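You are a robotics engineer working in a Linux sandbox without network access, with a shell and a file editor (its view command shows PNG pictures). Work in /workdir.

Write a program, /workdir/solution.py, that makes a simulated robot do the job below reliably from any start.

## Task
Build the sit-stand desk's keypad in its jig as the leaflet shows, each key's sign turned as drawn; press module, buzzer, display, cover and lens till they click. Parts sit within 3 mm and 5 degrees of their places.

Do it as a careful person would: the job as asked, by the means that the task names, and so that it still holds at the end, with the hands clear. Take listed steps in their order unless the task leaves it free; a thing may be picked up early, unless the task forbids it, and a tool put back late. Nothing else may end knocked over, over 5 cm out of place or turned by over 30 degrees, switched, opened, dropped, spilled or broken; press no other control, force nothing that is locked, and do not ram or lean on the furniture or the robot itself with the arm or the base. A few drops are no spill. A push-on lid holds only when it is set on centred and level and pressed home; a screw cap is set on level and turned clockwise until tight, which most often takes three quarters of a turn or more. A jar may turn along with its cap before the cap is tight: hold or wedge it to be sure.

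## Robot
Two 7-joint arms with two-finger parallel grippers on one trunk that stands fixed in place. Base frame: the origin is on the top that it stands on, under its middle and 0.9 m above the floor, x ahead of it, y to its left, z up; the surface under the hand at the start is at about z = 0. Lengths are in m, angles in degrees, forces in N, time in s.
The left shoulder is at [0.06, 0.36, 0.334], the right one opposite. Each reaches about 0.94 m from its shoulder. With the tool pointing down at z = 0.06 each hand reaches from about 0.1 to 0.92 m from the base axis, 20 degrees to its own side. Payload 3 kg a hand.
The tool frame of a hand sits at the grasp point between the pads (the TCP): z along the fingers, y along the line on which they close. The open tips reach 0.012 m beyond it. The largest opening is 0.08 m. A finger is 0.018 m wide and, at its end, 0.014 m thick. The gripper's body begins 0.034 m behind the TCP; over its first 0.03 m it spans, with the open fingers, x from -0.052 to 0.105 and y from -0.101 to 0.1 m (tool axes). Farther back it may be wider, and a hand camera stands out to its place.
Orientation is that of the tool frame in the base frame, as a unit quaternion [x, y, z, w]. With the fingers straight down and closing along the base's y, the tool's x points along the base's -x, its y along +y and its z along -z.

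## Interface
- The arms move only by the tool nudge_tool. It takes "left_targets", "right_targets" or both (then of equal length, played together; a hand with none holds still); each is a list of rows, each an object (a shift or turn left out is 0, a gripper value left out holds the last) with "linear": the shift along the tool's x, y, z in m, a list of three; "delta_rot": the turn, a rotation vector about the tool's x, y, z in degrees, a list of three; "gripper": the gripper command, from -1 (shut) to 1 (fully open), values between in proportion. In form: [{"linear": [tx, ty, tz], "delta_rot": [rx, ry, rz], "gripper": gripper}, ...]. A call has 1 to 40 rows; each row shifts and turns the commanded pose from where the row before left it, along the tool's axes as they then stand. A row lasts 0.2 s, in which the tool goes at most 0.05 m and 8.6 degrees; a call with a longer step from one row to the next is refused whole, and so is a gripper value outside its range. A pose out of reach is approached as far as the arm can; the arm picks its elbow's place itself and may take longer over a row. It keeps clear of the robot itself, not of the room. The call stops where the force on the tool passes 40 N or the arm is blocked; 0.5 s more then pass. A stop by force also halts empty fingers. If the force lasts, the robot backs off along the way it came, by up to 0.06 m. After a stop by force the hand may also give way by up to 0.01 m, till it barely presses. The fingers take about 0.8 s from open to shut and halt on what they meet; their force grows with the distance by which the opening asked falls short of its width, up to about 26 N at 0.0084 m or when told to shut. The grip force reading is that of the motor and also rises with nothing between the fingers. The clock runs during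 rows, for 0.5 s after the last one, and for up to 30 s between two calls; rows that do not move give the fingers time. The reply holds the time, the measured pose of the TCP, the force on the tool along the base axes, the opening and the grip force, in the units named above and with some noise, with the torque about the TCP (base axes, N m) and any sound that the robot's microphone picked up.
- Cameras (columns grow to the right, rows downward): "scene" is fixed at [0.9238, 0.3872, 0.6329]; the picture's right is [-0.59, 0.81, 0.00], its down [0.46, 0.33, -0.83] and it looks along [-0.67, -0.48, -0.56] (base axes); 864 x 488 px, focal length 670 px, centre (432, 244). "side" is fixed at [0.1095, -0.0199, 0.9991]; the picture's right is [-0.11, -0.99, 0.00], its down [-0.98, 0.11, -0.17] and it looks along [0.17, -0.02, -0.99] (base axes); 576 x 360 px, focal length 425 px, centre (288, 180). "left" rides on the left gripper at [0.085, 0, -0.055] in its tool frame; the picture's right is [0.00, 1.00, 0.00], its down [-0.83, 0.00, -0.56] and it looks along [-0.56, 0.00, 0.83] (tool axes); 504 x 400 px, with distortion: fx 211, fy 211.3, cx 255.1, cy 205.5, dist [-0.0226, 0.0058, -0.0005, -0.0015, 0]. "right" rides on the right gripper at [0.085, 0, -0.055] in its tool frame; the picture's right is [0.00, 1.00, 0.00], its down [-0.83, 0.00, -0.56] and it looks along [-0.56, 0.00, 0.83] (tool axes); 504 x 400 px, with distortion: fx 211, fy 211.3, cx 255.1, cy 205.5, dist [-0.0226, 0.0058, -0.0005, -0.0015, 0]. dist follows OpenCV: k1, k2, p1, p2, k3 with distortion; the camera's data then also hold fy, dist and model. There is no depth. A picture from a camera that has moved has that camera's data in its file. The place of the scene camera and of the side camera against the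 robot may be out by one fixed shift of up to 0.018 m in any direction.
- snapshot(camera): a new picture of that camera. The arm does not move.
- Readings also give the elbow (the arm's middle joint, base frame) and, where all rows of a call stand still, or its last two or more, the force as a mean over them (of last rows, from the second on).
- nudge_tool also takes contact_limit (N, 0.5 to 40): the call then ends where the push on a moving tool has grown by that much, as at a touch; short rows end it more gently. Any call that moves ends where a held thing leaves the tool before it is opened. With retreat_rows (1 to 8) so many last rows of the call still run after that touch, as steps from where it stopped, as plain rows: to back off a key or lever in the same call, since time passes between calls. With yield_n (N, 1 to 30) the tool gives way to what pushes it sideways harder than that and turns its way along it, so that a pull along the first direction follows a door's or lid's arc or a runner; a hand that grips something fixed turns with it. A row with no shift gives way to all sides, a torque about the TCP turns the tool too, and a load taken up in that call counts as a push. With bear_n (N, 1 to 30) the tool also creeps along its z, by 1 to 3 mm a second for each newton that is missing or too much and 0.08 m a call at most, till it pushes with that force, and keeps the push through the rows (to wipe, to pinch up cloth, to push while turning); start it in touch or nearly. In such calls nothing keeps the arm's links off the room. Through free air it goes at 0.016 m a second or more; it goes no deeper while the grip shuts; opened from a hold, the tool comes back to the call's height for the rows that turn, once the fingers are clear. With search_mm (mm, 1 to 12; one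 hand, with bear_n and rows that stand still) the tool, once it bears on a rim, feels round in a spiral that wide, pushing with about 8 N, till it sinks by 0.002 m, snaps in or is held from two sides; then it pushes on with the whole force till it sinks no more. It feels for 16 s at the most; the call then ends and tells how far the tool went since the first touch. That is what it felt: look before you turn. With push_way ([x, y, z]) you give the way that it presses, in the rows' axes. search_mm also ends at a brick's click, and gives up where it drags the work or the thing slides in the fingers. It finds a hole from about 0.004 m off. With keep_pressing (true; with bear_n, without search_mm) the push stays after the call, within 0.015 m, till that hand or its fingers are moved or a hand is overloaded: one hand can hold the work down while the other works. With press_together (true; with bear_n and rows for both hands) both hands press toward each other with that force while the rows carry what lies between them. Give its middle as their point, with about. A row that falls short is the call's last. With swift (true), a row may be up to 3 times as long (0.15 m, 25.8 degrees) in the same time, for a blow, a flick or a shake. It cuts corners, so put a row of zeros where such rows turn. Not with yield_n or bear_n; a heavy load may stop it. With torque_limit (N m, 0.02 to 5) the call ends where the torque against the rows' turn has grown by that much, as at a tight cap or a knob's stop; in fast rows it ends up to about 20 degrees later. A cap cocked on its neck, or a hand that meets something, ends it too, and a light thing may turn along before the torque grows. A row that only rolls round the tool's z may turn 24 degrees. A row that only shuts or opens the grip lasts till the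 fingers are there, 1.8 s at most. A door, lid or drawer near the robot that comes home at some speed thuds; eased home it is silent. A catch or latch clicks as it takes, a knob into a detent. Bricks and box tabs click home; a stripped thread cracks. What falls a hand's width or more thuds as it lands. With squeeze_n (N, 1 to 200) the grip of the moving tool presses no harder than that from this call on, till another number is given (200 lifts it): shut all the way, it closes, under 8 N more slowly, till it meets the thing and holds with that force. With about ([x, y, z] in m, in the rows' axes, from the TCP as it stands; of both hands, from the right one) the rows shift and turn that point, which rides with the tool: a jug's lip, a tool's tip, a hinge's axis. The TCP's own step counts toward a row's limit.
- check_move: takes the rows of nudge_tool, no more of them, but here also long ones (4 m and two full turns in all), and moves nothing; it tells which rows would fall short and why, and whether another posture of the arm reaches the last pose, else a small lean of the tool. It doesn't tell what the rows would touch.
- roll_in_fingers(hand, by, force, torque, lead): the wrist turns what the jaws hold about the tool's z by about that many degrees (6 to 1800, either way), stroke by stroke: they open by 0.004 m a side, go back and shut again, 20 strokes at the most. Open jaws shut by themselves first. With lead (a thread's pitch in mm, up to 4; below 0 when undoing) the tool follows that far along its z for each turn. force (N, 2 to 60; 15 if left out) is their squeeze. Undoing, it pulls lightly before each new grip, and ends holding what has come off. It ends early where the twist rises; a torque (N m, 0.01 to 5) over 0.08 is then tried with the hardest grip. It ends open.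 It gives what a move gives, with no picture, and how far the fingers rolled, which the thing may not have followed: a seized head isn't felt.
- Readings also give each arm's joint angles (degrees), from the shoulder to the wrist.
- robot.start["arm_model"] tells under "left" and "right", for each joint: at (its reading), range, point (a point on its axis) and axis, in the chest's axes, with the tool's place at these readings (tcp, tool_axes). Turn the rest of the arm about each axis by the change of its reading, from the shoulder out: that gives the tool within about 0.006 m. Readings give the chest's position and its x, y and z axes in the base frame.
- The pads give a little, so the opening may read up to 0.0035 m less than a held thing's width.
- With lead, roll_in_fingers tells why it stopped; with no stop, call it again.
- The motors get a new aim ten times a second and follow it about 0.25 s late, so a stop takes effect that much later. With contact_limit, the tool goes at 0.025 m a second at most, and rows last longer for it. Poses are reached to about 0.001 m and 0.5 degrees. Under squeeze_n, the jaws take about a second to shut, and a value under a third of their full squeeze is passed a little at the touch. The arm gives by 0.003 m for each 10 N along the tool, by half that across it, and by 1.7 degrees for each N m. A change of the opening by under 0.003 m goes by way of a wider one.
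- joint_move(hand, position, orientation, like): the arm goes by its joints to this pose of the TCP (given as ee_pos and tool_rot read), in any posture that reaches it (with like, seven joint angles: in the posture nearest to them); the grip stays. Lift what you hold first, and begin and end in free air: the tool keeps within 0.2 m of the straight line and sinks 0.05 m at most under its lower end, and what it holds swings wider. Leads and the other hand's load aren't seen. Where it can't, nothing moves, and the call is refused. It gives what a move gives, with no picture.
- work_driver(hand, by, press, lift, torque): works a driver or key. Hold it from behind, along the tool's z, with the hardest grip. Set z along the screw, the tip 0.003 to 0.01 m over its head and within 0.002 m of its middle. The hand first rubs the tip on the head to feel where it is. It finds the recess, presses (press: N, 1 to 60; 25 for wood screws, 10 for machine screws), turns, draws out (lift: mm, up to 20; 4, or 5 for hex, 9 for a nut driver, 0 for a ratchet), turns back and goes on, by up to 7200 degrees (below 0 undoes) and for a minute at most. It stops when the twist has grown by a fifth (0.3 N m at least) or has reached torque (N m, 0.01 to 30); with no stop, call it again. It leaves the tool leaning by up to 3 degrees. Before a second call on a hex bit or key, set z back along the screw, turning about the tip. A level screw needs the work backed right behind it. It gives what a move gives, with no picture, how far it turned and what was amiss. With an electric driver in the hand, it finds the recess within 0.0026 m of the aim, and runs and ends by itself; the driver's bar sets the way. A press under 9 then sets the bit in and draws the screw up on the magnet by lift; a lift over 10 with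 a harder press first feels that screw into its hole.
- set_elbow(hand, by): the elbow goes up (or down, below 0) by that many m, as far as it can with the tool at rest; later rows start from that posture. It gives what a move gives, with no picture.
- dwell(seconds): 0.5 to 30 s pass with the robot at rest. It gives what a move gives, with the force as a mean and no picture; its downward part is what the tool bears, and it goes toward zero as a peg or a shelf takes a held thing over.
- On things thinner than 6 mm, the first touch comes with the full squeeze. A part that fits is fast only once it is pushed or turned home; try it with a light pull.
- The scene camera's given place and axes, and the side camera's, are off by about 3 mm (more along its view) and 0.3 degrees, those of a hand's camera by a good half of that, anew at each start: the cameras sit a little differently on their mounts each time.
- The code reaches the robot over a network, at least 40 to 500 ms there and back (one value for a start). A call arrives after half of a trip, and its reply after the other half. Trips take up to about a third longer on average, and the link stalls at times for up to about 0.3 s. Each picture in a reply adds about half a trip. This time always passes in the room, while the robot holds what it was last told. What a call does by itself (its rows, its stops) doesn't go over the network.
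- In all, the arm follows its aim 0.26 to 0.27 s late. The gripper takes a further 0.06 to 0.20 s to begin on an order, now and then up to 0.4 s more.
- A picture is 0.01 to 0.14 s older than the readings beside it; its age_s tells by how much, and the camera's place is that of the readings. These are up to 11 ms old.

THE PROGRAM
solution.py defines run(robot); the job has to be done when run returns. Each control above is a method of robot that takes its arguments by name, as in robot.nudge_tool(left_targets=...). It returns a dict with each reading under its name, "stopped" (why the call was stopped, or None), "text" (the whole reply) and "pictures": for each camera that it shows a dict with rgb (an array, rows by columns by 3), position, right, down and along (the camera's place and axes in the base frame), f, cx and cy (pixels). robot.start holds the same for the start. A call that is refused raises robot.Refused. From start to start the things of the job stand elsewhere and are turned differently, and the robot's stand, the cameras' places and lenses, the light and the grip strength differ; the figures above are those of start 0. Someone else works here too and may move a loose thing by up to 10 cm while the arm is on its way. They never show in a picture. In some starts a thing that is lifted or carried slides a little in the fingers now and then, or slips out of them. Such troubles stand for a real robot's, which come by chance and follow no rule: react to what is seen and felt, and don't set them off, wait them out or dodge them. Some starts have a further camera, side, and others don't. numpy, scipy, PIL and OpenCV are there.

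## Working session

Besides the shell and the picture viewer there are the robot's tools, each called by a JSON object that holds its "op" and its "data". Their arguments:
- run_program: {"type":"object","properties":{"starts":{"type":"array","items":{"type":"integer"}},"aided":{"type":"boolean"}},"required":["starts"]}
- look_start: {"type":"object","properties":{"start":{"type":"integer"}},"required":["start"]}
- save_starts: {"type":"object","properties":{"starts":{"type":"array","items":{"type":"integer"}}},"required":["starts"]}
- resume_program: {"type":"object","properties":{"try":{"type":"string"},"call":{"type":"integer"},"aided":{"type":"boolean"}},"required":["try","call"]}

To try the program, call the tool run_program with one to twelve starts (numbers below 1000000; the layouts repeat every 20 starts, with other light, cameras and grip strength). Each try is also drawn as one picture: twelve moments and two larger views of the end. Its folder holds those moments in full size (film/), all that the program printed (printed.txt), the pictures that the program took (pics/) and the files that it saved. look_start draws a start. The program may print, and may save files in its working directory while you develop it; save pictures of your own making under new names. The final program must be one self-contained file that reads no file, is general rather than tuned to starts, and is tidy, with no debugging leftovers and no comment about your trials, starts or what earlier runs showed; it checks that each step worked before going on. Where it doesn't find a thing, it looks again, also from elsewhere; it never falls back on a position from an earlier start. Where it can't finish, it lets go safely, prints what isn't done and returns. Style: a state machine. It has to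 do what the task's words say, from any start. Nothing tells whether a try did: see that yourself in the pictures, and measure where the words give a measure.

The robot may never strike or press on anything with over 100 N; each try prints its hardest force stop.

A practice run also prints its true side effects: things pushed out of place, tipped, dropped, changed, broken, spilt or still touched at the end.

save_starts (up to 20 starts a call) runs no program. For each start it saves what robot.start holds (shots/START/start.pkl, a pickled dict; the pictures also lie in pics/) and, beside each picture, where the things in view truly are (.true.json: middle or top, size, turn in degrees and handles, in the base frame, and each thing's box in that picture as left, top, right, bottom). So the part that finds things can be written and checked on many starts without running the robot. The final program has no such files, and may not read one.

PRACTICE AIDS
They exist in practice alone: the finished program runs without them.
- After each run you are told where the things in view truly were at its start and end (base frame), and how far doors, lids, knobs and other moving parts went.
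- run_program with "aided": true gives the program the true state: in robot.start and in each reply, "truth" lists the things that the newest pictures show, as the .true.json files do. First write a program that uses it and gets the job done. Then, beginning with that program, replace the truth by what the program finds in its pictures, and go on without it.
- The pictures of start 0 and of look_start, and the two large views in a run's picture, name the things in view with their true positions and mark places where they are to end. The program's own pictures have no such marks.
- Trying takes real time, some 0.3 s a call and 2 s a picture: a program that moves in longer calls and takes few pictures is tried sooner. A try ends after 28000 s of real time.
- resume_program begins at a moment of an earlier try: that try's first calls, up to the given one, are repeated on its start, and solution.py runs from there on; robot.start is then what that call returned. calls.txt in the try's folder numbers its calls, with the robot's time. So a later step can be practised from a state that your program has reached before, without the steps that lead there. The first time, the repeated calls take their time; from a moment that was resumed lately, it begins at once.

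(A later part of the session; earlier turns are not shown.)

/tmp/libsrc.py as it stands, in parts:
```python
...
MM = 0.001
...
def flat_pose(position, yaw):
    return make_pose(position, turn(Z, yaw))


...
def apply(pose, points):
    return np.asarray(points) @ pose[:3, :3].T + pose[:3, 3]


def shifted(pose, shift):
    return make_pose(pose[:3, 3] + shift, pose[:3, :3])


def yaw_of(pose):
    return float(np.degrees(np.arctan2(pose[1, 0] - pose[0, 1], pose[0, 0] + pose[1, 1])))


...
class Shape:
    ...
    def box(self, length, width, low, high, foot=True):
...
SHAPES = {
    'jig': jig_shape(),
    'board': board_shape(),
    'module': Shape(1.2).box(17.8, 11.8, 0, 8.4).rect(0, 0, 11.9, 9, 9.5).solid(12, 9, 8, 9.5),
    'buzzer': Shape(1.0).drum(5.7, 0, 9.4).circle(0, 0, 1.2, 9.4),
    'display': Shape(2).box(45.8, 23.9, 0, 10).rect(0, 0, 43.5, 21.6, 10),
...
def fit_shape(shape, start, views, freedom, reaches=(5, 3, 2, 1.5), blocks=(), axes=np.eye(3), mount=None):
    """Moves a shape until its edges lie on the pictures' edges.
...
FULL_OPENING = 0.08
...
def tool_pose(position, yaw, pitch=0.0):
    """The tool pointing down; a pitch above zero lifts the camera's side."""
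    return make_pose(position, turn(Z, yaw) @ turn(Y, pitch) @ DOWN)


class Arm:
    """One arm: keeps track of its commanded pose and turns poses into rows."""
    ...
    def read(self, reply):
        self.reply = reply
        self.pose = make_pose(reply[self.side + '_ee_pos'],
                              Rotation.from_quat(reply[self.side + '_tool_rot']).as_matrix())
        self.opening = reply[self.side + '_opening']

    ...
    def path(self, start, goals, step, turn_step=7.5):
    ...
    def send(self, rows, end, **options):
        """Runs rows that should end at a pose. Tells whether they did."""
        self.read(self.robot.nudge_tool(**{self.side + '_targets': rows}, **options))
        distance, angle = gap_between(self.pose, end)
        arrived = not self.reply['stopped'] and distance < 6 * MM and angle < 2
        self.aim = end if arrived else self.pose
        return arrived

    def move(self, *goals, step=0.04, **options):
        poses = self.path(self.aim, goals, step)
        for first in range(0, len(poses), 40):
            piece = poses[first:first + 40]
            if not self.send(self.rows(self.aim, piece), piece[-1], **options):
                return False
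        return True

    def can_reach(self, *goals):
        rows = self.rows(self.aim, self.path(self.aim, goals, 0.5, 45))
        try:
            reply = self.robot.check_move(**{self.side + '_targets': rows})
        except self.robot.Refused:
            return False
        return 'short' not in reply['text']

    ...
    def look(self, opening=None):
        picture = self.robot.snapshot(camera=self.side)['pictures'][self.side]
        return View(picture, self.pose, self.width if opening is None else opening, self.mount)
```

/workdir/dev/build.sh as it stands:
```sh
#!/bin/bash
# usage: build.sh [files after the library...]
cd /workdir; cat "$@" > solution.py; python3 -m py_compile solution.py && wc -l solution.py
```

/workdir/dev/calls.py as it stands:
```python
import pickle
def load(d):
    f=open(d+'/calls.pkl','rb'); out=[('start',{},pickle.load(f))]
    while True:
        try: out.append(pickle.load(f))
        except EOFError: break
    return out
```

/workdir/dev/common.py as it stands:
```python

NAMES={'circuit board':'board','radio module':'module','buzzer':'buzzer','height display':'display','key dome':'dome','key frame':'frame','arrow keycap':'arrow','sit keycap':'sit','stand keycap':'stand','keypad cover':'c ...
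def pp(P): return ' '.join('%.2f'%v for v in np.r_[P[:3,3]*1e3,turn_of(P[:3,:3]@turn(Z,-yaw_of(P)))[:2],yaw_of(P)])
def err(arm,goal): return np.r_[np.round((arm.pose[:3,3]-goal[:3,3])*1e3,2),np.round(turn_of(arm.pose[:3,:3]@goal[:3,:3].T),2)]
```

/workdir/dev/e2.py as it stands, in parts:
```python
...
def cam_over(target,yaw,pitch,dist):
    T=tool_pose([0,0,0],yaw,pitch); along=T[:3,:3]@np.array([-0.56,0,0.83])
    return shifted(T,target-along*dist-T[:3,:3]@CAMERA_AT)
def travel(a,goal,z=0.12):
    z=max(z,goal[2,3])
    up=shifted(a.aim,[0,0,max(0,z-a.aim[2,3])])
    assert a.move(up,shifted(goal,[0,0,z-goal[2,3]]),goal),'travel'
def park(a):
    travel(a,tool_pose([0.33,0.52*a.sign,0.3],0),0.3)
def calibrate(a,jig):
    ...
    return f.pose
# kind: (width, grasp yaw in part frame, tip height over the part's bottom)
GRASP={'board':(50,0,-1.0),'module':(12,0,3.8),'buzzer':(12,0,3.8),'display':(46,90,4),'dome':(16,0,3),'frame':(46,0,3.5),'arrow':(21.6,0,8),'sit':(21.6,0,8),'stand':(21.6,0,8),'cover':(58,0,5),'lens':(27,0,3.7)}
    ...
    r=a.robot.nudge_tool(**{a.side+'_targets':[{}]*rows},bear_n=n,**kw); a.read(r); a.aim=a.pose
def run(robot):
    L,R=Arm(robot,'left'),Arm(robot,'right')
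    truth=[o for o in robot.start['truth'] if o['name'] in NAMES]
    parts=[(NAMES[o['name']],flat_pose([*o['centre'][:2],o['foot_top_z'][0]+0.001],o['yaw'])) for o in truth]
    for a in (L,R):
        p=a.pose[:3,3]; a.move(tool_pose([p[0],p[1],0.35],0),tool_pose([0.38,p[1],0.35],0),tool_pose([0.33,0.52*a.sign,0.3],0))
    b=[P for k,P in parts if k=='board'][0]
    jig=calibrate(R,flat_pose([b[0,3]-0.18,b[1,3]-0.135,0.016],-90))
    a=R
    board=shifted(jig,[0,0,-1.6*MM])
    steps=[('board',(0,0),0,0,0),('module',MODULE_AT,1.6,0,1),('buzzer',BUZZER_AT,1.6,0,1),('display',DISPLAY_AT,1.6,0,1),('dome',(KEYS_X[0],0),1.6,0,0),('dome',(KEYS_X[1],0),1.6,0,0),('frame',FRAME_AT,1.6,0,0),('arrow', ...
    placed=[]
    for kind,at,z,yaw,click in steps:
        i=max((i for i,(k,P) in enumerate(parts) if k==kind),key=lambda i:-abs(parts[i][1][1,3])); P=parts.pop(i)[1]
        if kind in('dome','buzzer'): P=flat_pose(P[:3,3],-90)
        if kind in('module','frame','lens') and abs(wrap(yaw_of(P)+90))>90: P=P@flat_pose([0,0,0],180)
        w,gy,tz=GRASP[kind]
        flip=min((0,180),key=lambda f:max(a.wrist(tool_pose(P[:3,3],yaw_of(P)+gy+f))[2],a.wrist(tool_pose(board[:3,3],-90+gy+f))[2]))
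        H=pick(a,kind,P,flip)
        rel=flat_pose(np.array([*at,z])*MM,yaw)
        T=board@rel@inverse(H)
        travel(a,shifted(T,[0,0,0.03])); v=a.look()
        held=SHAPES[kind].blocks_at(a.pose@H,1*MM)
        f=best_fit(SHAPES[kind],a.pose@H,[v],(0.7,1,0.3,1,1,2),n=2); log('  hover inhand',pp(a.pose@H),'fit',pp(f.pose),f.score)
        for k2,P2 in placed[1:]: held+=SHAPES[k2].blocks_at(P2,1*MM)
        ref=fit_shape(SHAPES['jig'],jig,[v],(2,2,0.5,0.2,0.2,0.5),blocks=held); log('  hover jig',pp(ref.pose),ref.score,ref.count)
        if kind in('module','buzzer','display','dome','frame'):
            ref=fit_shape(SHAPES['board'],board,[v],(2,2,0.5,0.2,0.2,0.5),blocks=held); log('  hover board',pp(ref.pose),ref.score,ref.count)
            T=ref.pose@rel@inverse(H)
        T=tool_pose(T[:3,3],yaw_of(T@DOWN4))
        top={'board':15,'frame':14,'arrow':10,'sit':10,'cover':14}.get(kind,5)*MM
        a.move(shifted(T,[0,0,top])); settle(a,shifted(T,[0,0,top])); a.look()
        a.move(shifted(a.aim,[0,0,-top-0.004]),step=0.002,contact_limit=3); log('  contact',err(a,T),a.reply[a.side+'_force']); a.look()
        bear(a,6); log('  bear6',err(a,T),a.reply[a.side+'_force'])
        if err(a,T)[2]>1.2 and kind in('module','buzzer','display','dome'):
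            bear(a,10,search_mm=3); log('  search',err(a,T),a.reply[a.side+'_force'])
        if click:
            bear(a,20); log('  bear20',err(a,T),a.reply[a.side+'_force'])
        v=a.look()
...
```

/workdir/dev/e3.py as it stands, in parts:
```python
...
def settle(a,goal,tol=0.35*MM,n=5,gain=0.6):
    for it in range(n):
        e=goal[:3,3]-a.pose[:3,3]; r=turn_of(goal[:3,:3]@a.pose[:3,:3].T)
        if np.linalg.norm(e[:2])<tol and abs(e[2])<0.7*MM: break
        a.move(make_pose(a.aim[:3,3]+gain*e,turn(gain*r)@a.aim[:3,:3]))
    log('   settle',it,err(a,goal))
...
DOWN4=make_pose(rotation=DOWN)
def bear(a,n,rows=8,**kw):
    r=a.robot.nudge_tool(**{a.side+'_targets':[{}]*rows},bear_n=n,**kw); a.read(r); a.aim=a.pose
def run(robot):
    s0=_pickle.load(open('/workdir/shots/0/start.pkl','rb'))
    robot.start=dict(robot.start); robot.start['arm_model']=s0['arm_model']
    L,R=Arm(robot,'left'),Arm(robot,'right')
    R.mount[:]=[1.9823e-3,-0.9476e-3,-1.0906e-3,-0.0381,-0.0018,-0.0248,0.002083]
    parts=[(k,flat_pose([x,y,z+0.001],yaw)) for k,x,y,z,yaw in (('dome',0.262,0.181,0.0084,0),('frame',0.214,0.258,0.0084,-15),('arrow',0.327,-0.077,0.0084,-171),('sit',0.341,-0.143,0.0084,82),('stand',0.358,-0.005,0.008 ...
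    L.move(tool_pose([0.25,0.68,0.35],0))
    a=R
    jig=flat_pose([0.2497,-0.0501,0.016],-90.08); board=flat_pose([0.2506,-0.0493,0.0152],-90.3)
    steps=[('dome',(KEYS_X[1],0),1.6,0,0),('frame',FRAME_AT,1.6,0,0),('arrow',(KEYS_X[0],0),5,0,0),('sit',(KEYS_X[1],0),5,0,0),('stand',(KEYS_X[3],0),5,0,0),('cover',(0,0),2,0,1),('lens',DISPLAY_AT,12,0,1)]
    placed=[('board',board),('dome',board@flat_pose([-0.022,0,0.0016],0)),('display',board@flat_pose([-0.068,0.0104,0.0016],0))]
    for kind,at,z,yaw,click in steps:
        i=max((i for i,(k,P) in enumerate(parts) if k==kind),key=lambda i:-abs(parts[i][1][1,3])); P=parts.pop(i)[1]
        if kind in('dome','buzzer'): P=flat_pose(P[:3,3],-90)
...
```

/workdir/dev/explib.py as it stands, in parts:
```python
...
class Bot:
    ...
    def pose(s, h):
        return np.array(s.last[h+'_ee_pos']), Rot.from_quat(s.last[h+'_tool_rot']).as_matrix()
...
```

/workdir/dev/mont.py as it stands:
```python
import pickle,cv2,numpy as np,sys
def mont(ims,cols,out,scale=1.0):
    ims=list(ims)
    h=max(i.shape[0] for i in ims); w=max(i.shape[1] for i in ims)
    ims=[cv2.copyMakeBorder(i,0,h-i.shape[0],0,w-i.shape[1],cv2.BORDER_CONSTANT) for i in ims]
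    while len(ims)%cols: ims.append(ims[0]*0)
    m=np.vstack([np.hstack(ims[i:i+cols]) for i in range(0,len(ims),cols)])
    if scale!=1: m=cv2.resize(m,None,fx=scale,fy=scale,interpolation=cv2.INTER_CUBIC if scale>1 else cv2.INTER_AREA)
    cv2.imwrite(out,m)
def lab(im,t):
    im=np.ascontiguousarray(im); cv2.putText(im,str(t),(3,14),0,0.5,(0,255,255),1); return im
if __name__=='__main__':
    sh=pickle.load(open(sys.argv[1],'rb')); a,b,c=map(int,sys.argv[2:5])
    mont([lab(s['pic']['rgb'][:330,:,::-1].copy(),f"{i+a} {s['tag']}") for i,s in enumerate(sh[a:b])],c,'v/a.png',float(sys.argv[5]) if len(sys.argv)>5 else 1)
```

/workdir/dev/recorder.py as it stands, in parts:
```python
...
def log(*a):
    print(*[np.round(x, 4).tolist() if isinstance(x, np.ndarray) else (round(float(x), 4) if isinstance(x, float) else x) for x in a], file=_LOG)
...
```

```bash
cd /workdir && cat runs/009_start0/log.txt | cut -c1-260 | sed -n 13,60p; ls runs/009_start0/pics/*.png | tr '\n' ' '
```

```text
  RESULT dome 11.60 -0.28 2.88 -0.19 0.06 0.00 0.7138
frame fit 213.86 257.91 8.98 0.07 0.07 164.39 0.9089
   settle 2 [0.04, 0.09, -0.18, 0.1, -0.13, -0.38]
  opening 45.7 [-0.4, -0.3, 1.1] [-0.1, 0.0, -0.1, 0.0, 0.0, 0.0]
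  inhand pred -0.10 -0.08 -15.22 0.08 0.18 0.38 | 213.86 257.91 8.98 0.07 0.07 164.39 fit 213.99 257.72 9.29 0.05 0.13 164.38 0.9174
  lifted 215.72 256.57 79.08 0.07 0.07 164.39 fit 215.41 256.66 79.29 0.07 0.14 164.38 0.7701 opening 45.7
  hover inhand 250.46 -77.36 44.88 -0.23 -0.33 89.24 fit 250.37 -77.82 45.13 0.06 -0.29 89.27 0.9022
  hover jig 249.74 -50.03 15.89 0.04 0.00 -90.08 0.9717 39
  hover board 250.39 -49.30 15.28 -0.02 -0.00 -90.32 0.9872 8
   settle 4 [-0.25, -1.01, -0.11, -0.08, 0.08, -0.11]
   [60 nudge_tool t=309.0] stopped in row 9 (right hand): the force on the tool changed by as much as was asked; the commanded pose now lies on the row's line, as far along as the tool got
  contact [0.05, -0.21, 0.29, -0.08, 0.08, -0.19] [-0.3, 0.1, -1.0]
  bear6 [0.15, -0.01, 0.19, -0.08, -0.08, -0.19] [-0.1, 0.0, 3.3]
  RESULT frame 29.45 -0.16 2.23 -0.06 0.13 179.81 0.9082
arrow fit 326.71 -77.12 9.19 0.05 0.09 -170.80 0.7227
   settle 4 [0.49, -0.58, 0.61, 0.1, 0.24, 0.09]
  opening 21.3 [-0.2, 0.2, -0.7] [0.0, 0.0, -0.1, 0.0, 0.0, 0.0]
  inhand pred 0.37 0.63 -20.51 0.07 -0.14 179.91 | 326.71 -77.12 9.19 0.05 0.09 -170.80 fit 327.09 -77.88 9.51 0.33 -1.04 -170.84 0.633
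  lifted 326.34 -77.22 79.68 0.05 0.09 -170.80 fit 326.65 -77.30 80.02 0.29 -0.14 -170.93 0.7519 opening 21.3
  hover inhand 252.29 -25.77 49.78 -0.02 0.25 -90.17 fit 252.12 -25.06 50.00 -0.24 0.60 -90.44 0.6567
  hover jig 249.87 -50.10 16.03 0.08 0.01 -90.11 0.8993 116
   settle 3 [-0.24, -0.17, -0.32, 0.08, -0.08, 0.05]
   [99 nudge_tool t=367.3] stopped in row 5 (right hand): the force on the tool changed by as much as was asked; the commanded pose now lies on the row's line, as far along as the tool got
  contact [-0.74, -0.17, 7.38, 0.08, -0.08, 0.05] [-0.1, 0.2, 0.2]
  bear6 [-1.24, -0.27, 7.08, -0.24, 0.08, 0.21] [0.5, -0.8, 7.3]
  RESULT arrow -20.35 -1.61 13.37 -0.63 -0.99 0.79 0.7138
sit fit 340.60 -143.10 9.18 -0.16 -0.02 82.44 0.6683
   settle 4 [-0.8, 0.6, 0.32, -0.18, -0.31, 0.02]
  opening 21.1 [-0.3, -1.0, 0.1] [0.4, -0.4, 0.0, 0.0, 0.0, 0.0]
  inhand pred -0.09 0.41 -20.32 0.29 -0.01 -0.02 | 340.60 -143.10 9.18 -0.16 -0.02 82.44 fit 340.00 -142.08 9.64 -0.65 0.19 83.20 0.5936
  lifted 340.72 -143.20 78.28 -0.15 0.14 82.44 fit 340.88 -141.54 78.75 -0.29 0.07 82.68 0.7229 opening 21.1
   [124 nudge_tool t=401.2] right hand out of reach, approached as far as the arm can: row 28 (row 28: joint 7 at its end (1 is at the shoulder); short by 0.008 m and 0.0 degrees)
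Traceback (most recent call last):
  File "solution.py", line 653, in run
    _run(rec)
    ~~~~^^^^^
  File "solution.py", line 600, in run
    travel(a,shifted(T,[0,0,0.03])); v=a.look()
    ~~~~~~^^^^^^^^^^^^^^^^^^^^^^^^^
  File "solution.py", line 534, in travel
    assert a.move(up,shifted(goal,[0,0,z-goal[2,3]]),goal),'travel'
           ~~~~~~^^^^^^^^^^^^^^^^^^^^^^^^^^^^^^^^^^^^^^^^^
AssertionError: travel

real s 284 cpu s 2 calls 124
runs/009_start0/pics/208_right.png runs/009_start0/pics/211_right.png runs/009_start0/pics/216_right.png runs/009_start0/pics/219_right.png runs/009_start0/pics/221_right.png runs/009_start0/pics/228_right.png runs/009_start0/pics/230_right.png runs/009_start0/pics/232_right.png runs/009_start0/pics/235_right.png runs/009_start0/pics/237_right.png runs/009_start0/pics/240_right.png runs/009_start0/pics/243_right.png runs/009_start0/pics/248_right.png runs/009_start0/pics/251_right.png runs/009_start0/pics/257_left.png runs/009_start0/pics/262_right.png runs/009_start0/pics/269_right.png runs/009_start0/pics/271_right.png runs/009_start0/pics/273_right.png runs/009_start0/pics/277_right.png runs/009_start0/pics/279_right.png runs/009_start0/pics/281_right.png runs/009_start0/pics/284_right.png runs/009_start0/pics/293_right.png runs/009_start0/pics/296_right.png runs/009_start0/pics/302_left.png runs/009_start0/pics/306_right.png runs/009_start0/pics/311_right.png runs/009_start0/pics/313_right.png runs/009_start0/pics/316_right.png runs/009_start0/pics/319_right.png runs/009_start0/pics/321_right.png runs/009_start0/pics/323_right.png runs/009_start0/pics/326_right.png runs/009_start0/pics/335_right.png runs/009_start0/pics/338_right.png 
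```

```bash
cd /workdir && python3 - <<'EOF'
import cv2,sys
sys.path.insert(0,'dev')
from mont import *
d='runs/009_start0/pics/'
def c(n,box,z): 
    im=cv2.imread(d+n+'.png')[box[1]:box[3],box[0]:box[2]]
    return lab(cv2.convertScaleAbs(cv2.resize(im,None,fx=z,fy=z,interpolation=cv2.INTER_CUBIC),alpha=1.5),n)
mont([c('257_left',(155,110,355,310),2),c('302_left',(205,155,305,255),4),c('281_right',(105,50,405,350),4/3),c('313_right',(190,200,320,330),400/130),c('316_right',(190,200,320,330),400/130),c('321_right',(180,130,330,280),400/150)],3,'v/a.png')
EOF
```

```text
(no output)
```

View /workdir/v/a.png

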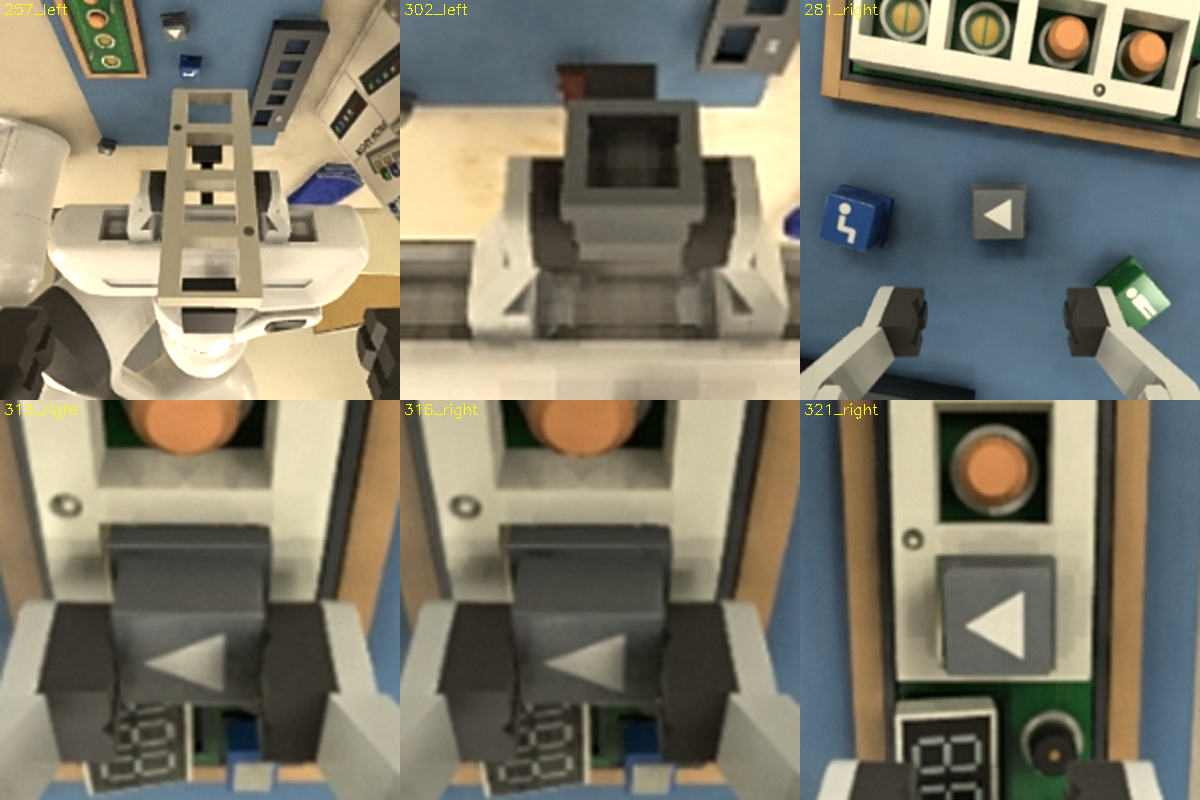

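```bash
cd /workdir && sed -n 310,317p runs/009_start0/calls.txt && python3 - <<'EOF'
s=open('dev/e3.py').read()
s=s[:s.index('    parts=[(k,')]+'''
    a=R
    P0=a.pose
    log('start',pp(a.pose))
    bear(a,8,search_mm=3); log('search',pp(a.pose),a.reply['right_force'],a.reply['clock'])
    a.look()
    T=a.pose
    for dx,dy,mode in ((1.2,0,'search'),(0,-1.2,'search'),(1,1,'slide'),(-1.2,0,'slide'),(0,1.5,'slide'),(0,0,'search')):
        up=shifted(tool_pose(T[:3,3],yaw_of(T@DOWN4)),[dx*MM,dy*MM,0.012])
        a.move(shifted(a.aim,[0,0,0.012]),step=0.004); a.move(up); settle(a,up)
        a.move(shifted(a.aim,[0,0,-0.014]),step=0.002,contact_limit=2); log(mode,dx,dy,'contact',err(a,T),a.reply['clock'])
        if mode=='search':
            bear(a,8,search_mm=3); log('  search',err(a,T),a.reply['right_force'],a.reply['clock'])
        else:
            for i in range(3):
                e=(T[:3,3]-a.pose[:3,3])*[1,1,0]; loc=a.aim[:3,:3].T@e*1.3
                r=robot.nudge_tool(right_targets=[{}]*2+[dict(linear=(loc/4).tolist())]*4+[{}]*2,bear_n=3); a.read(r); a.aim=a.pose
                log('  slide',err(a,T),a.reply['right_force'],a.reply['clock'])
                if err(a,T)[2]<1: break
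        a.look()
    bear(a,15); log('  bear15',err(a,T),a.reply['right_force'],a.reply['clock'])
    a.send([{'gripper':2*27*MM/FULL_OPENING-1},{},{}],a.aim); a.width=0.027
    a.move(shifted(a.aim,[0,0,0.04])); a.look()
'''
open('dev/e4.py','w').write(s)
EOF
dev/build.sh src/[a-d]_*.py dev/common.py dev/e4.py dev/recorder.py
```

```text
629 solution.py
```

{"op": "resume_program", "data": {"try": "009_start0", "call": 314, "aided": true}}

```text
refused: call: 1 to 298 in that try
```

{"op": "resume_program", "data": {"try": "009_start0", "call": 275, "aided": true}}

```text
start 0: the program ran to its end; ended at 476 s after 67 calls; force stops 0; side effects: none; picture: runs/010_start0/film.png
truly, at the start (base frame, m): circuit board middle [0.43, 0.085, 0.019], turned -90.0 degrees; key dome middle [0.428, -0.05, 0.013], turned -112.0 degrees; key dome middle [0.367, 0.257, 0.013], turned 53.0 degrees; key dome middle [0.262, 0.181, 0.013], turned 91.0 degrees; key dome middle [0.305, 0.059, 0.013], turned -161.0 degrees; key frame middle [0.214, 0.258, 0.013], turned -15.0 degrees; arrow keycap middle [0.327, -0.077, 0.016], turned -171.0 degrees; arrow keycap middle [0.2, -0.346, 0.016], turned -29.0 degrees; sit keycap middle [0.341, -0.143, 0.016], turned 82.0 degrees; stand keycap middle [0.358, -0.005, 0.016], turned 141.0 degrees; radio module middle [0.336, 0.106, 0.013], turned -151.0 degrees; buzzer middle [0.368, 0.151, 0.013], turned -95.0 degrees; height display middle [0.284, 0.107, 0.013], turned -11.0 degrees; keypad cover middle [0.453, -0.18, 0.015], turned 87.0 degrees; display lens middle [0.34, -0.312, 0.019], turned -90.0 degrees; spray bottle trigger middle [0.689, 0.221, 0.225], turned to -0.0 degrees (shut 0.0,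 open 20.0)
truly, at the end (base frame, m): circuit board middle [0.251, -0.05, 0.017], turned -90.0 degrees; key dome middle [0.367, 0.257, 0.013], turned 53.0 degrees; key dome middle [0.251, -0.062, 0.021], turned 91.0 degrees; key dome middle [0.305, 0.059, 0.013], turned -161.0 degrees; key frame middle [0.251, -0.079, 0.021], turned -90.0 degrees; arrow keycap middle [0.251, -0.028, 0.03], turned -90.0 degrees; arrow keycap middle [0.2, -0.346, 0.016], turned -29.0 degrees; sit keycap middle [0.341, -0.143, 0.016], turned 82.0 degrees; stand keycap middle [0.358, -0.005, 0.016], turned 141.0 degrees; radio module middle [0.237, 0.039, 0.021], turned -90.0 degrees; buzzer middle [0.237, 0.007, 0.021], turned -97.0 degrees; height display middle [0.263, 0.018, 0.024], turned -90.0 degrees; keypad cover middle [0.453, -0.18, 0.015], turned 87.0 degrees; display lens middle [0.34, -0.312, 0.019], turned -90.0 degrees; keypad shell middle [0.251, -0.05, 0.017], turned -90.0 degrees; blue assembly board middle [0.335, -0.05, 0.008], turned -90.0 degrees
truly, parts that move: spray bottle trigger turns from 0 (shut) to 20 (open) degrees: -0 at the start, -0 to -0 on the way, -0 at the end
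```

```bash
cd /workdir && cat runs/010_start0/log.txt | cut -c1-400
```

```text
start 250.20 -27.30 48.70 127.02 -127.38 0.00
   [1 nudge_tool t=376.1] the right tool went since the first touch: [0.0011, -0.0012, -0.0057] | stopped in row 8 (right hand): it sank and bears again, or is held from two sides; the commanded pose is now the measured one
search 251.50 -28.50 42.60 -126.21 128.01 0.00 [0.5, -0.3, 2.4] 376.1
   settle 4 [0.8, 0.4, -0.9, -0.08, 0.24, -0.0]
   [10 nudge_tool t=385.7] stopped in row 5 (right hand): the force on the tool changed by as much as was asked; the commanded pose now lies on the row's line, as far along as the tool got
search 1.2 0 contact [1.9, 0.2, 5.9, -0.16, 0.33, 0.0] 385.7
   [11 nudge_tool t=392.7] the right tool went since the first touch: [-0.0034, 0.0005, -0.0054] | stopped in row 8 (right hand): it sank and bears again, or is held from two sides; the commanded pose is now the measured one
  search [-1.6, 0.8, 0.1, -0.41, 0.08, 0.65] [-0.3, -0.1, 2.3] 392.7
   settle 4 [0.0, 0.2, -0.3, 0.16, -0.33, 0.32]
   [20 nudge_tool t=402.3] stopped in row 5 (right hand): the force on the tool changed by as much as was asked; the commanded pose now lies on the row's line, as far along as the tool got
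search 0 -1.2 contact [0.7, -1.6, 6.0, -0.0, -0.16, 0.16] 402.3
   [21 nudge_tool t=408.4] the right tool went since the first touch: [-0.0008, 0.0027, -0.0056] | stopped in row 8 (right hand): it sank and bears again, or is held from two sides; the commanded pose is now the measured one
  search [-0.2, 1.2, 0.3, -0.08, 0.08, 0.16] [0.4, 0.0, 0.9] 408.4
   settle 4 [0.2, -0.9, -0.6, 0.08, -0.08, 0.16]
   [30 nudge_tool t=418.2] stopped in row 5 (right hand): the force on the tool changed by as much as was asked; the commanded pose now lies on the row's line, as far along as the tool got
slide 1 1 contact [1.2, 0.0, 5.9, -0.08, 0.08, 0.16] 418.2
  slide [-0.9, -0.1, 4.2, -0.24, 0.41, 0.16] [-0.4, -0.5, 0.2] 420.6
  slide [0.1, 0.2, 0.3, -0.24, 0.41, 0.16] [-0.9, 0.2, 3.1] 423.1
   settle 4 [0.1, -0.5, 0.2, 0.16, -0.33, 0.16]
   [41 nudge_tool t=432.9] stopped in row 5 (right hand): the force on the tool changed by as much as was asked; the commanded pose now lies on the row's line, as far along as the tool got
slide -1.2 0 contact [-1.1, -0.7, 6.3, -0.0, -0.16, 0.32] 432.9
  slide [0.1, 0.6, 3.7, -0.08, -0.08, 0.16] [-2.4, -0.2, -0.2] 435.3
  slide [0.1, 0.6, 0.3, 0.08, -0.08, 0.32] [-2.1, 0.4, 2.8] 437.7
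   settle 4 [0.3, -0.8, 0.0, 0.24, 0.08, -0.0]
   [52 nudge_tool t=447.4] stopped in row 5 (right hand): the force on the tool changed by as much as was asked; the commanded pose now lies on the row's line, as far along as the tool got
slide 0 1.5 contact [0.9, 0.7, 6.0, 0.08, 0.24, 0.0] 447.4
  slide [0.0, 0.1, 5.9, 0.0, 0.16, 0.0] [-0.7, 0.3, 3.1] 449.8
  slide [-0.3, 0.0, 4.8, 0.08, 0.24, 0.0] [0.4, 0.5, 0.6] 452.2
  slide [0.2, 0.4, 0.2, 0.0, 0.16, 0.0] [0.2, -0.6, 3.7] 454.6
   settle 2 [0.3, 0.0, -0.2, -0.08, 0.57, -0.16]
   [61 nudge_tool t=461.3] stopped in row 5 (right hand): the force on the tool changed by as much as was asked; the commanded pose now lies on the row's line, as far along as the tool got
search 0 0 contact [-0.7, -0.8, 6.0, -0.32, 0.65, 0.0] 461.3
   [62 nudge_tool t=468.7] the right tool went since the first touch: [0.0011, -0.0007, 0.0003] | stopped in row 8 (right hand): it sank and bears again, or is held from two sides; the commanded pose is now the measured one
  search [0.0, -0.8, 0.5, 0.17, 0.65, 0.97] [-1.6, 0.5, 1.0] 468.7
  bear15 [0.1, -0.4, 0.2, 0.25, 0.56, 0.97] [-2.2, -2.8, 14.7] 471.5
real s 231 cpu s 0 calls 67
```

```bash
cd /workdir && python3 - <<'EOF'
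s=open('dev/e2.py').read()
s=s[:s.index('# kind: (width')]
s=s.replace("tool_pose([0.33,0.52*a.sign,0.3],0),0.3)","tool_pose([0.25,0.66*a.sign,0.33],0),0.3)")
s+='''
def run(robot):
    L,R=Arm(robot,'left'),Arm(robot,'right')
    for a in (L,R):
        p=a.pose[:3,3]; a.move(tool_pose([p[0],p[1],0.35],0),tool_pose([0.38,p[1],0.35],0),tool_pose([0.25,0.66*a.sign,0.33],0))
    t=_pickle.load(open('/workdir/dev/boards.pkl','rb'))
    b=[o for o in robot.start['truth'] if o['name']=='circuit board']
    for a in (R,L):
        first=True
        for x,y in [(0.40,0.42),(0.40,0.30),(0.40,0.18),(0.40,0.06),(0.24,0.06),(0.24,0.18),(0.24,0.30),(0.24,0.42)][::1]:
            for dx in (0,0.03,0.06,0.09):
                g=cam_over(np.array([x+dx,y*a.sign,0.0]),-90*a.sign,34,0.21)
                if a.can_reach(g): break
            log(a.side,x,y,dx)
            if first: travel(a,g,0.3); first=False
            else: a.move(g)
            a.look()
            b=b or [o for o in REC.truth if o['name']=='circuit board']
        c=b[0]['centre']
        jig=flat_pose([c[0]-0.18,c[1]-0.135,0.016],-90)
        vs=[]
        for yaw,pitch,d,off in ((0,25,0.16,0),(0,0,0.13,0),(90,25,0.15,0.03),(90,0,0.13,-0.03),(180,0,0.13,0),(180,15,0.15,0)):
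            g=cam_over(apply(jig,[off,0,0]),-yaw*a.sign,pitch,d)
            if not a.can_reach(g): log('skip',yaw,pitch); continue
            travel(a,g,0.07); vs.append(a.look())
        f=fit_shape(SHAPES['jig'],jig,vs,(5,5,2,0.2,0.2,2),reaches=(8,6,4,3,2,1.5),mount=a.mount)
        log('jig',a.side,pp(f.pose),f.score,a.mount*[1e3,1e3,1e3,1,1,1,1e2])
        if a is L:
            travel(a,tool_pose([jig[0,3]+0.2,jig[1,3],0.2],0,-25),0.12); a.look()
        park(a)
'''
s=s.replace("    t=_pickle.load(open('/workdir/dev/boards.pkl','rb'))\n","")
open('dev/e5.py','w').write(s)
EOF
dev/build.sh src/[a-d]_*.py dev/common.py dev/e5.py dev/recorder.py
```

```text
605 solution.py
```

{"op": "run_program", "data": {"starts": [22,24], "aided": true}}

```text
start 22: the program ran to its end; ended at 48 s after 48 calls; force stops 0; side effects: none; picture: runs/011_start22/film.png
truly, at the start (base frame, m): circuit board middle [0.38, 0.235, 0.019], turned -90.0 degrees; key dome middle [0.333, 0.448, 0.005], turned 134.0 degrees; key dome middle [0.45, 0.312, 0.005], turned -81.0 degrees; key dome middle [0.149, 0.058, 0.013], turned -95.0 degrees; key dome middle [0.224, 0.349, 0.013], turned -51.0 degrees; key frame middle [0.312, 0.146, 0.013], turned -88.0 degrees; arrow keycap middle [0.433, 0.092, 0.014], turned -77.0 degrees; arrow keycap middle [0.203, -0.136, 0.016], turned -179.0 degrees; sit keycap middle [0.244, -0.158, 0.016], turned 94.0 degrees; stand keycap middle [0.302, -0.054, 0.016], turned -180.0 degrees; radio module middle [0.271, 0.401, 0.013], turned 32.0 degrees; buzzer middle [0.292, 0.285, 0.013], turned 61.0 degrees; height display middle [0.313, 0.337, 0.013], turned 129.0 degrees; keypad cover middle [0.376, -0.137, 0.015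], turned -82.0 degrees; display lens middle [0.29, -0.162, 0.019], turned -90.0 degrees; sponge middle [0.38, 0.56, 0.016]
truly, at the end (base frame, m): circuit board middle [0.38, 0.235, 0.019], turned -90.0 degrees; key dome middle [0.333, 0.448, 0.005], turned 134.0 degrees; key dome middle [0.45, 0.312, 0.005], turned -81.0 degrees; key dome middle [0.149, 0.058, 0.013], turned -95.0 degrees; key dome middle [0.224, 0.349, 0.013], turned -51.0 degrees; key frame middle [0.312, 0.146, 0.013], turned -88.0 degrees; arrow keycap middle [0.433, 0.092, 0.014], turned -77.0 degrees; arrow keycap middle [0.203, -0.136, 0.016], turned -179.0 degrees; sit keycap middle [0.244, -0.158, 0.016], turned 94.0 degrees; stand keycap middle [0.302, -0.054, 0.016], turned -180.0 degrees; radio module middle [0.271, 0.401, 0.013], turned 32.0 degrees; buzzer middle [0.292, 0.285, 0.013], turned 61.0 degrees; height display middle [0.313, 0.337, 0.013], turned 129.0 degrees; keypad cover middle [0.376, -0.137, 0.015], turned -82.0 degrees; display lens middle [0.29, -0.162, 0.019], turned -90.0 degrees; sponge middle [0.38, 0.56, 0.016]
Traceback (most recent call last):
  File "solution.py", line 602, in run
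    _run(rec)
    ~~~~^^^^^
  File "solution.py", line 574, in run
    park(a)
    ~~~~^^^
  File "solution.py", line 536, in park
    travel(a,tool_pose([0.25,0.66*a.sign,0.33],0),0.3)
    ~~~~~~^^^^^^^^^^^^^^^^^^^^^^^^^^^^^^^^^^^^^^^^^^^^
  File "solution.py", line 534, in travel
    assert a.move(up,shifted(goal,[0,0,z-goal[2,3]]),goal),'travel'
           ~~~~~~^^^^^^^^^^^^^^^^^^^^^^^^^^^^^^^^^^^^^^^^^
AssertionError: travel

start 24: the program ran to its end; ended at 151 s after 96 calls; force stops 0; side effects: none; picture: runs/011_start24/film.png
truly, at the start (base frame, m): circuit board middle [0.43, 0.185, 0.019], turned -90.0 degrees; key dome middle [0.485, 0.055, 0.005], turned 66.0 degrees; key dome middle [0.328, 0.373, 0.008], turned 175.0 degrees; key dome middle [0.311, 0.316, 0.013], turned 12.0 degrees; key dome middle [0.199, 0.191, 0.013], turned 62.0 degrees; key frame middle [0.339, 0.051, 0.013], turned 113.0 degrees; arrow keycap middle [0.277, -0.365, 0.008], turned -51.0 degrees; arrow keycap middle [0.358, -0.072, 0.016], turned -56.0 degrees; sit keycap middle [0.332, -0.144, 0.016], turned -178.0 degrees; stand keycap middle [0.27, -0.274, 0.013], turned -121.0 degrees; radio module middle [0.309, 0.175, 0.013], turned -16.0 degrees; buzzer middle [0.494, 0.127, 0.005], turned -168.0 degrees; height display middle [0.372, 0.369, 0.011], turned -94.0 degrees; keypad cover middle [0.443, -0.096, 0.015], turned 89.0 degrees; display lens middle [0.34, -0.212, 0.019], turned -90.0 degrees; spray bottle trigger middle [0.742, 0.386, 0.225], turned to -0.0 degrees (shut 0.0, open 20.0)
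truly, at the end (base frame, m): circuit board middle [0.43, 0.185, 0.019], turned -90.0 degrees; key dome middle [0.485, 0.055, 0.005], turned 66.0 degrees; key dome middle [0.328, 0.373, 0.008], turned 175.0 degrees; key dome middle [0.311, 0.316, 0.013], turned 12.0 degrees; key dome middle [0.199, 0.191, 0.013], turned 62.0 degrees; key frame middle [0.339, 0.051, 0.013], turned 113.0 degrees; arrow keycap middle [0.277, -0.365, 0.008], turned -51.0 degrees; arrow keycap middle [0.358, -0.072, 0.016], turned -56.0 degrees; sit keycap middle [0.332, -0.144, 0.016], turned -178.0 degrees; stand keycap middle [0.27, -0.274, 0.013], turned -121.0 degrees; radio module middle [0.309, 0.175, 0.013], turned -16.0 degrees; buzzer middle [0.494, 0.127, 0.005], turned -168.0 degrees; height display middle [0.372, 0.369, 0.011], turned -94.0 degrees; keypad cover middle [0.443, -0.096, 0.015], turned 89.0 degrees; display lens middle [0.34, -0.212, 0.019], turned -90.0 degrees; sponge middle [0.43, 0.51, 0.016]
truly, parts that move: spray bottle trigger turns from 0 (shut) to 20 (open) degrees: -0 at the start, -0 to -0 on the way, -0 at the end
```

```bash
cd /workdir; cat runs/011_start22/log.txt runs/011_start24/log.txt | cut -c1-250; cat > dev/t3.py <<'EOF'
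import sys; sys.path.insert(0,'dev')
from calls import load
from mont import *
c=load(sys.argv[1])
ims=[]
for i,(n,kw,r) in enumerate(c):
    if n=='snapshot':
        p=r['pictures'][kw['camera']]; ims.append(lab(p['rgb'][:,:,::-1].copy(),f"{i} {kw['camera']}"))
a,b=int(sys.argv[2]),int(sys.argv[3])
mont(ims[a:b],int(sys.argv[4]),'v/a.png',float(sys.argv[5]))
EOF
python3 dev/t3.py runs/011_start24 0 30 6 0.6; python3 -c "
import sys; sys.path.insert(0,'dev')
from calls import load
c=load('runs/011_start22')
for n,kw,r in c:
    if n=='nudge_tool' and 'right_targets' in kw: print(r['right_ee_pos'],r['right_joint angles'],r['right_elbow'])"
```

```text
right 0.4 0.42 0
right 0.4 0.3 0
right 0.4 0.18 0
right 0.4 0.06 0
right 0.24 0.06 0
right 0.24 0.18 0
right 0.24 0.3 0
   [24 check_move t=None] right hand would fall short: row 1 (row 1: the arm would meet the robot's body; short by 0.102 m and 0.0 degrees; no clear posture reaches the last pose from here; it does with the tool turned by [11.0, 9.0, -6.0] degrees ab
   [25 check_move t=None] right hand would fall short: row 1 (row 1: the arm would meet the robot's body; short by 0.099 m and 0.0 degrees; another posture of the arm reaches the last pose)
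   [26 check_move t=None] right hand would fall short: row 1 (row 1: the arm would meet the robot's body; short by 0.094 m and 0.0 degrees; another posture of the arm reaches the last pose)
right 0.24 0.42 0.09
jig right 200.14 99.77 16.26 0.08 -0.13 -89.84 0.9082 [-0.8407, 0.4871, -0.6427, -0.0366, -0.0761, -0.1124, 0.0343]
   [48 nudge_tool t=47.9] right hand out of reach, approached as far as the arm can: row 22 (row 22: joint 2, 4 at its end (1 is at the shoulder); short by 0.029 m and 7.0 degrees)
Traceback (most recent call last):
  File "solution.py", line 602, in run
    _run(rec)
    ~~~~^^^^^
  File "solution.py", line 574, in run
    park(a)
    ~~~~^^^
  File "solution.py", line 536, in park
    travel(a,tool_pose([0.25,0.66*a.sign,0.33],0),0.3)
    ~~~~~~^^^^^^^^^^^^^^^^^^^^^^^^^^^^^^^^^^^^^^^^^^^^
  File "solution.py", line 534, in travel
    assert a.move(up,shifted(goal,[0,0,z-goal[2,3]]),goal),'travel'
           ~~~~~~^^^^^^^^^^^^^^^^^^^^^^^^^^^^^^^^^^^^^^^^^
AssertionError: travel

real s 53 cpu s 0 calls 48
right 0.4 0.42 0
right 0.4 0.3 0
right 0.4 0.18 0
right 0.4 0.06 0
right 0.24 0.06 0
right 0.24 0.18 0
right 0.24 0.3 0
   [24 check_move t=None] right hand would fall short: row 1 (row 1: the arm would meet the robot's body; short by 0.1 m and 0.0 degrees; no clear posture reaches the last pose from here; it does with the tool turned by [11.0, 9.0, -6.0] degrees abou
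   [25 check_move t=None] right hand would fall short: row 1 (row 1: the arm would meet the robot's body; short by 0.097 m and 0.0 degrees; another posture of the arm reaches the last pose)
   [26 check_move t=None] right hand would fall short: row 1 (row 1: the arm would meet the robot's body; short by 0.089 m and 0.0 degrees; another posture of the arm reaches the last pose)
right 0.24 0.42 0.09
jig right 250.09 49.83 16.78 -0.03 0.27 -89.95 0.9421 [0.9256, -1.3176, 1.545, 0.0769, 0.0222, 0.0093, -0.0167]
left 0.4 0.42 0
left 0.4 0.3 0
left 0.4 0.18 0
left 0.4 0.06 0
left 0.24 0.06 0
left 0.24 0.18 0
left 0.24 0.3 0
   [70 check_move t=None] left hand would fall short: row 1 (row 1: the arm would meet the robot's body; short by 0.101 m and 0.0 degrees; no clear posture reaches the last pose from here; it does with the tool turned by [-11.0, 9.0, 6.0] degrees abo
   [71 check_move t=None] left hand would fall short: row 1 (row 1: the arm would meet the robot's body; short by 0.099 m and 0.0 degrees; another posture of the arm reaches the last pose)
   [72 check_move t=None] left hand would fall short: row 1 (row 1: the arm would meet the robot's body; short by 0.094 m and 0.0 degrees; another posture of the arm reaches the last pose)
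left 0.24 0.42 0.09
jig left 249.16 50.75 15.24 -0.01 0.25 -90.09 0.9006 [-0.4278, 1.4611, 1.6267, -0.3104, -0.1364, -0.0099, 0.1088]
real s 132 cpu s 1 calls 96
[0.2519, -0.6565, 0.3286] [4.4, -58.7, -51.6, 149.0, -42.7, 80.1, -19.8] [-0.1748, -0.444, 0.5395]
[0.4012, -0.3781, 0.1182] [43.9, -2.5, -36.6, 159.3, -56.8, 44.1, -33.1] [0.1303, -0.3617, 0.6552]
[0.4032, -0.258, 0.118] [52.6, 3.4, -25.1, 151.9, -38.9, 49.4, -30.3] [0.1443, -0.307, 0.6459]
[0.4014, -0.1384, 0.1155] [61.4, 12.9, -19.2, 138.7, -25.2, 55.9, -28.8] [0.152, -0.2449, 0.6292]
[0.4011, -0.0194, 0.1161] [63.8, 23.8, -12.3, 120.3, -17.3, 65.1, -27.0] [0.1653, -0.189, 0.5912]
[0.2412, -0.0167, 0.1171] [73.9, 13.2, -6.4, 135.9, -12.4, 63.5, -13.8] [0.1126, -0.2164, 0.6215]
[0.2406, -0.1373, 0.1169] [68.8, -0.9, -9.4, 156.5, -20.2, 56.3, -14.3] [0.1, -0.293, 0.654]
[0.2391, -0.2599, 0.1148] [63.5, -16.7, -21.7, 173.9, -37.7, 54.0, -14.6] [0.0796, -0.3898, 0.6602]
[0.3301, -0.3803, 0.1176] [50.9, -16.5, -44.8, 170.3, -65.2, 51.2, -26.1] [0.0846, -0.4218, 0.6536]
[0.2316, 0.1025, 0.089] [83.3, 22.7, -19.2, 128.2, 40.6, 50.0, 32.7] [0.1075, -0.1734, 0.5977]
[0.2147, 0.1007, 0.0691] [100.2, 22.0, -25.4, 138.4, 23.9, 23.5, 54.4] [0.0612, -0.1674, 0.5967]
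[0.2018, 0.1014, 0.0783] [91.1, 26.9, -16.3, 121.8, 1.2, 56.6, -16.0] [0.0781, -0.1458, 0.5783]
[0.203, 0.1434, 0.0678] [85.9, 24.0, -10.6, 132.0, 10.3, 24.6, -23.2] [0.0896, -0.1571, 0.5894]
[0.1896, 0.1014, 0.0678] [68.4, 19.0, 5.1, 140.7, -5.0, 20.4, -102.1] [0.118, -0.1917, 0.6057]
[0.1834, 0.1019, 0.0821] [85.6, 16.7, -9.7, 141.3, -32.6, 22.1, -73.1] [0.0885, -0.1957, 0.6144]
[0.2189, -0.3084, 0.3294] [58.6, -98.9, -23.7, 173.8, -29.8, 100.8, -28.2] [-0.0821, -0.6561, 0.3601]
```

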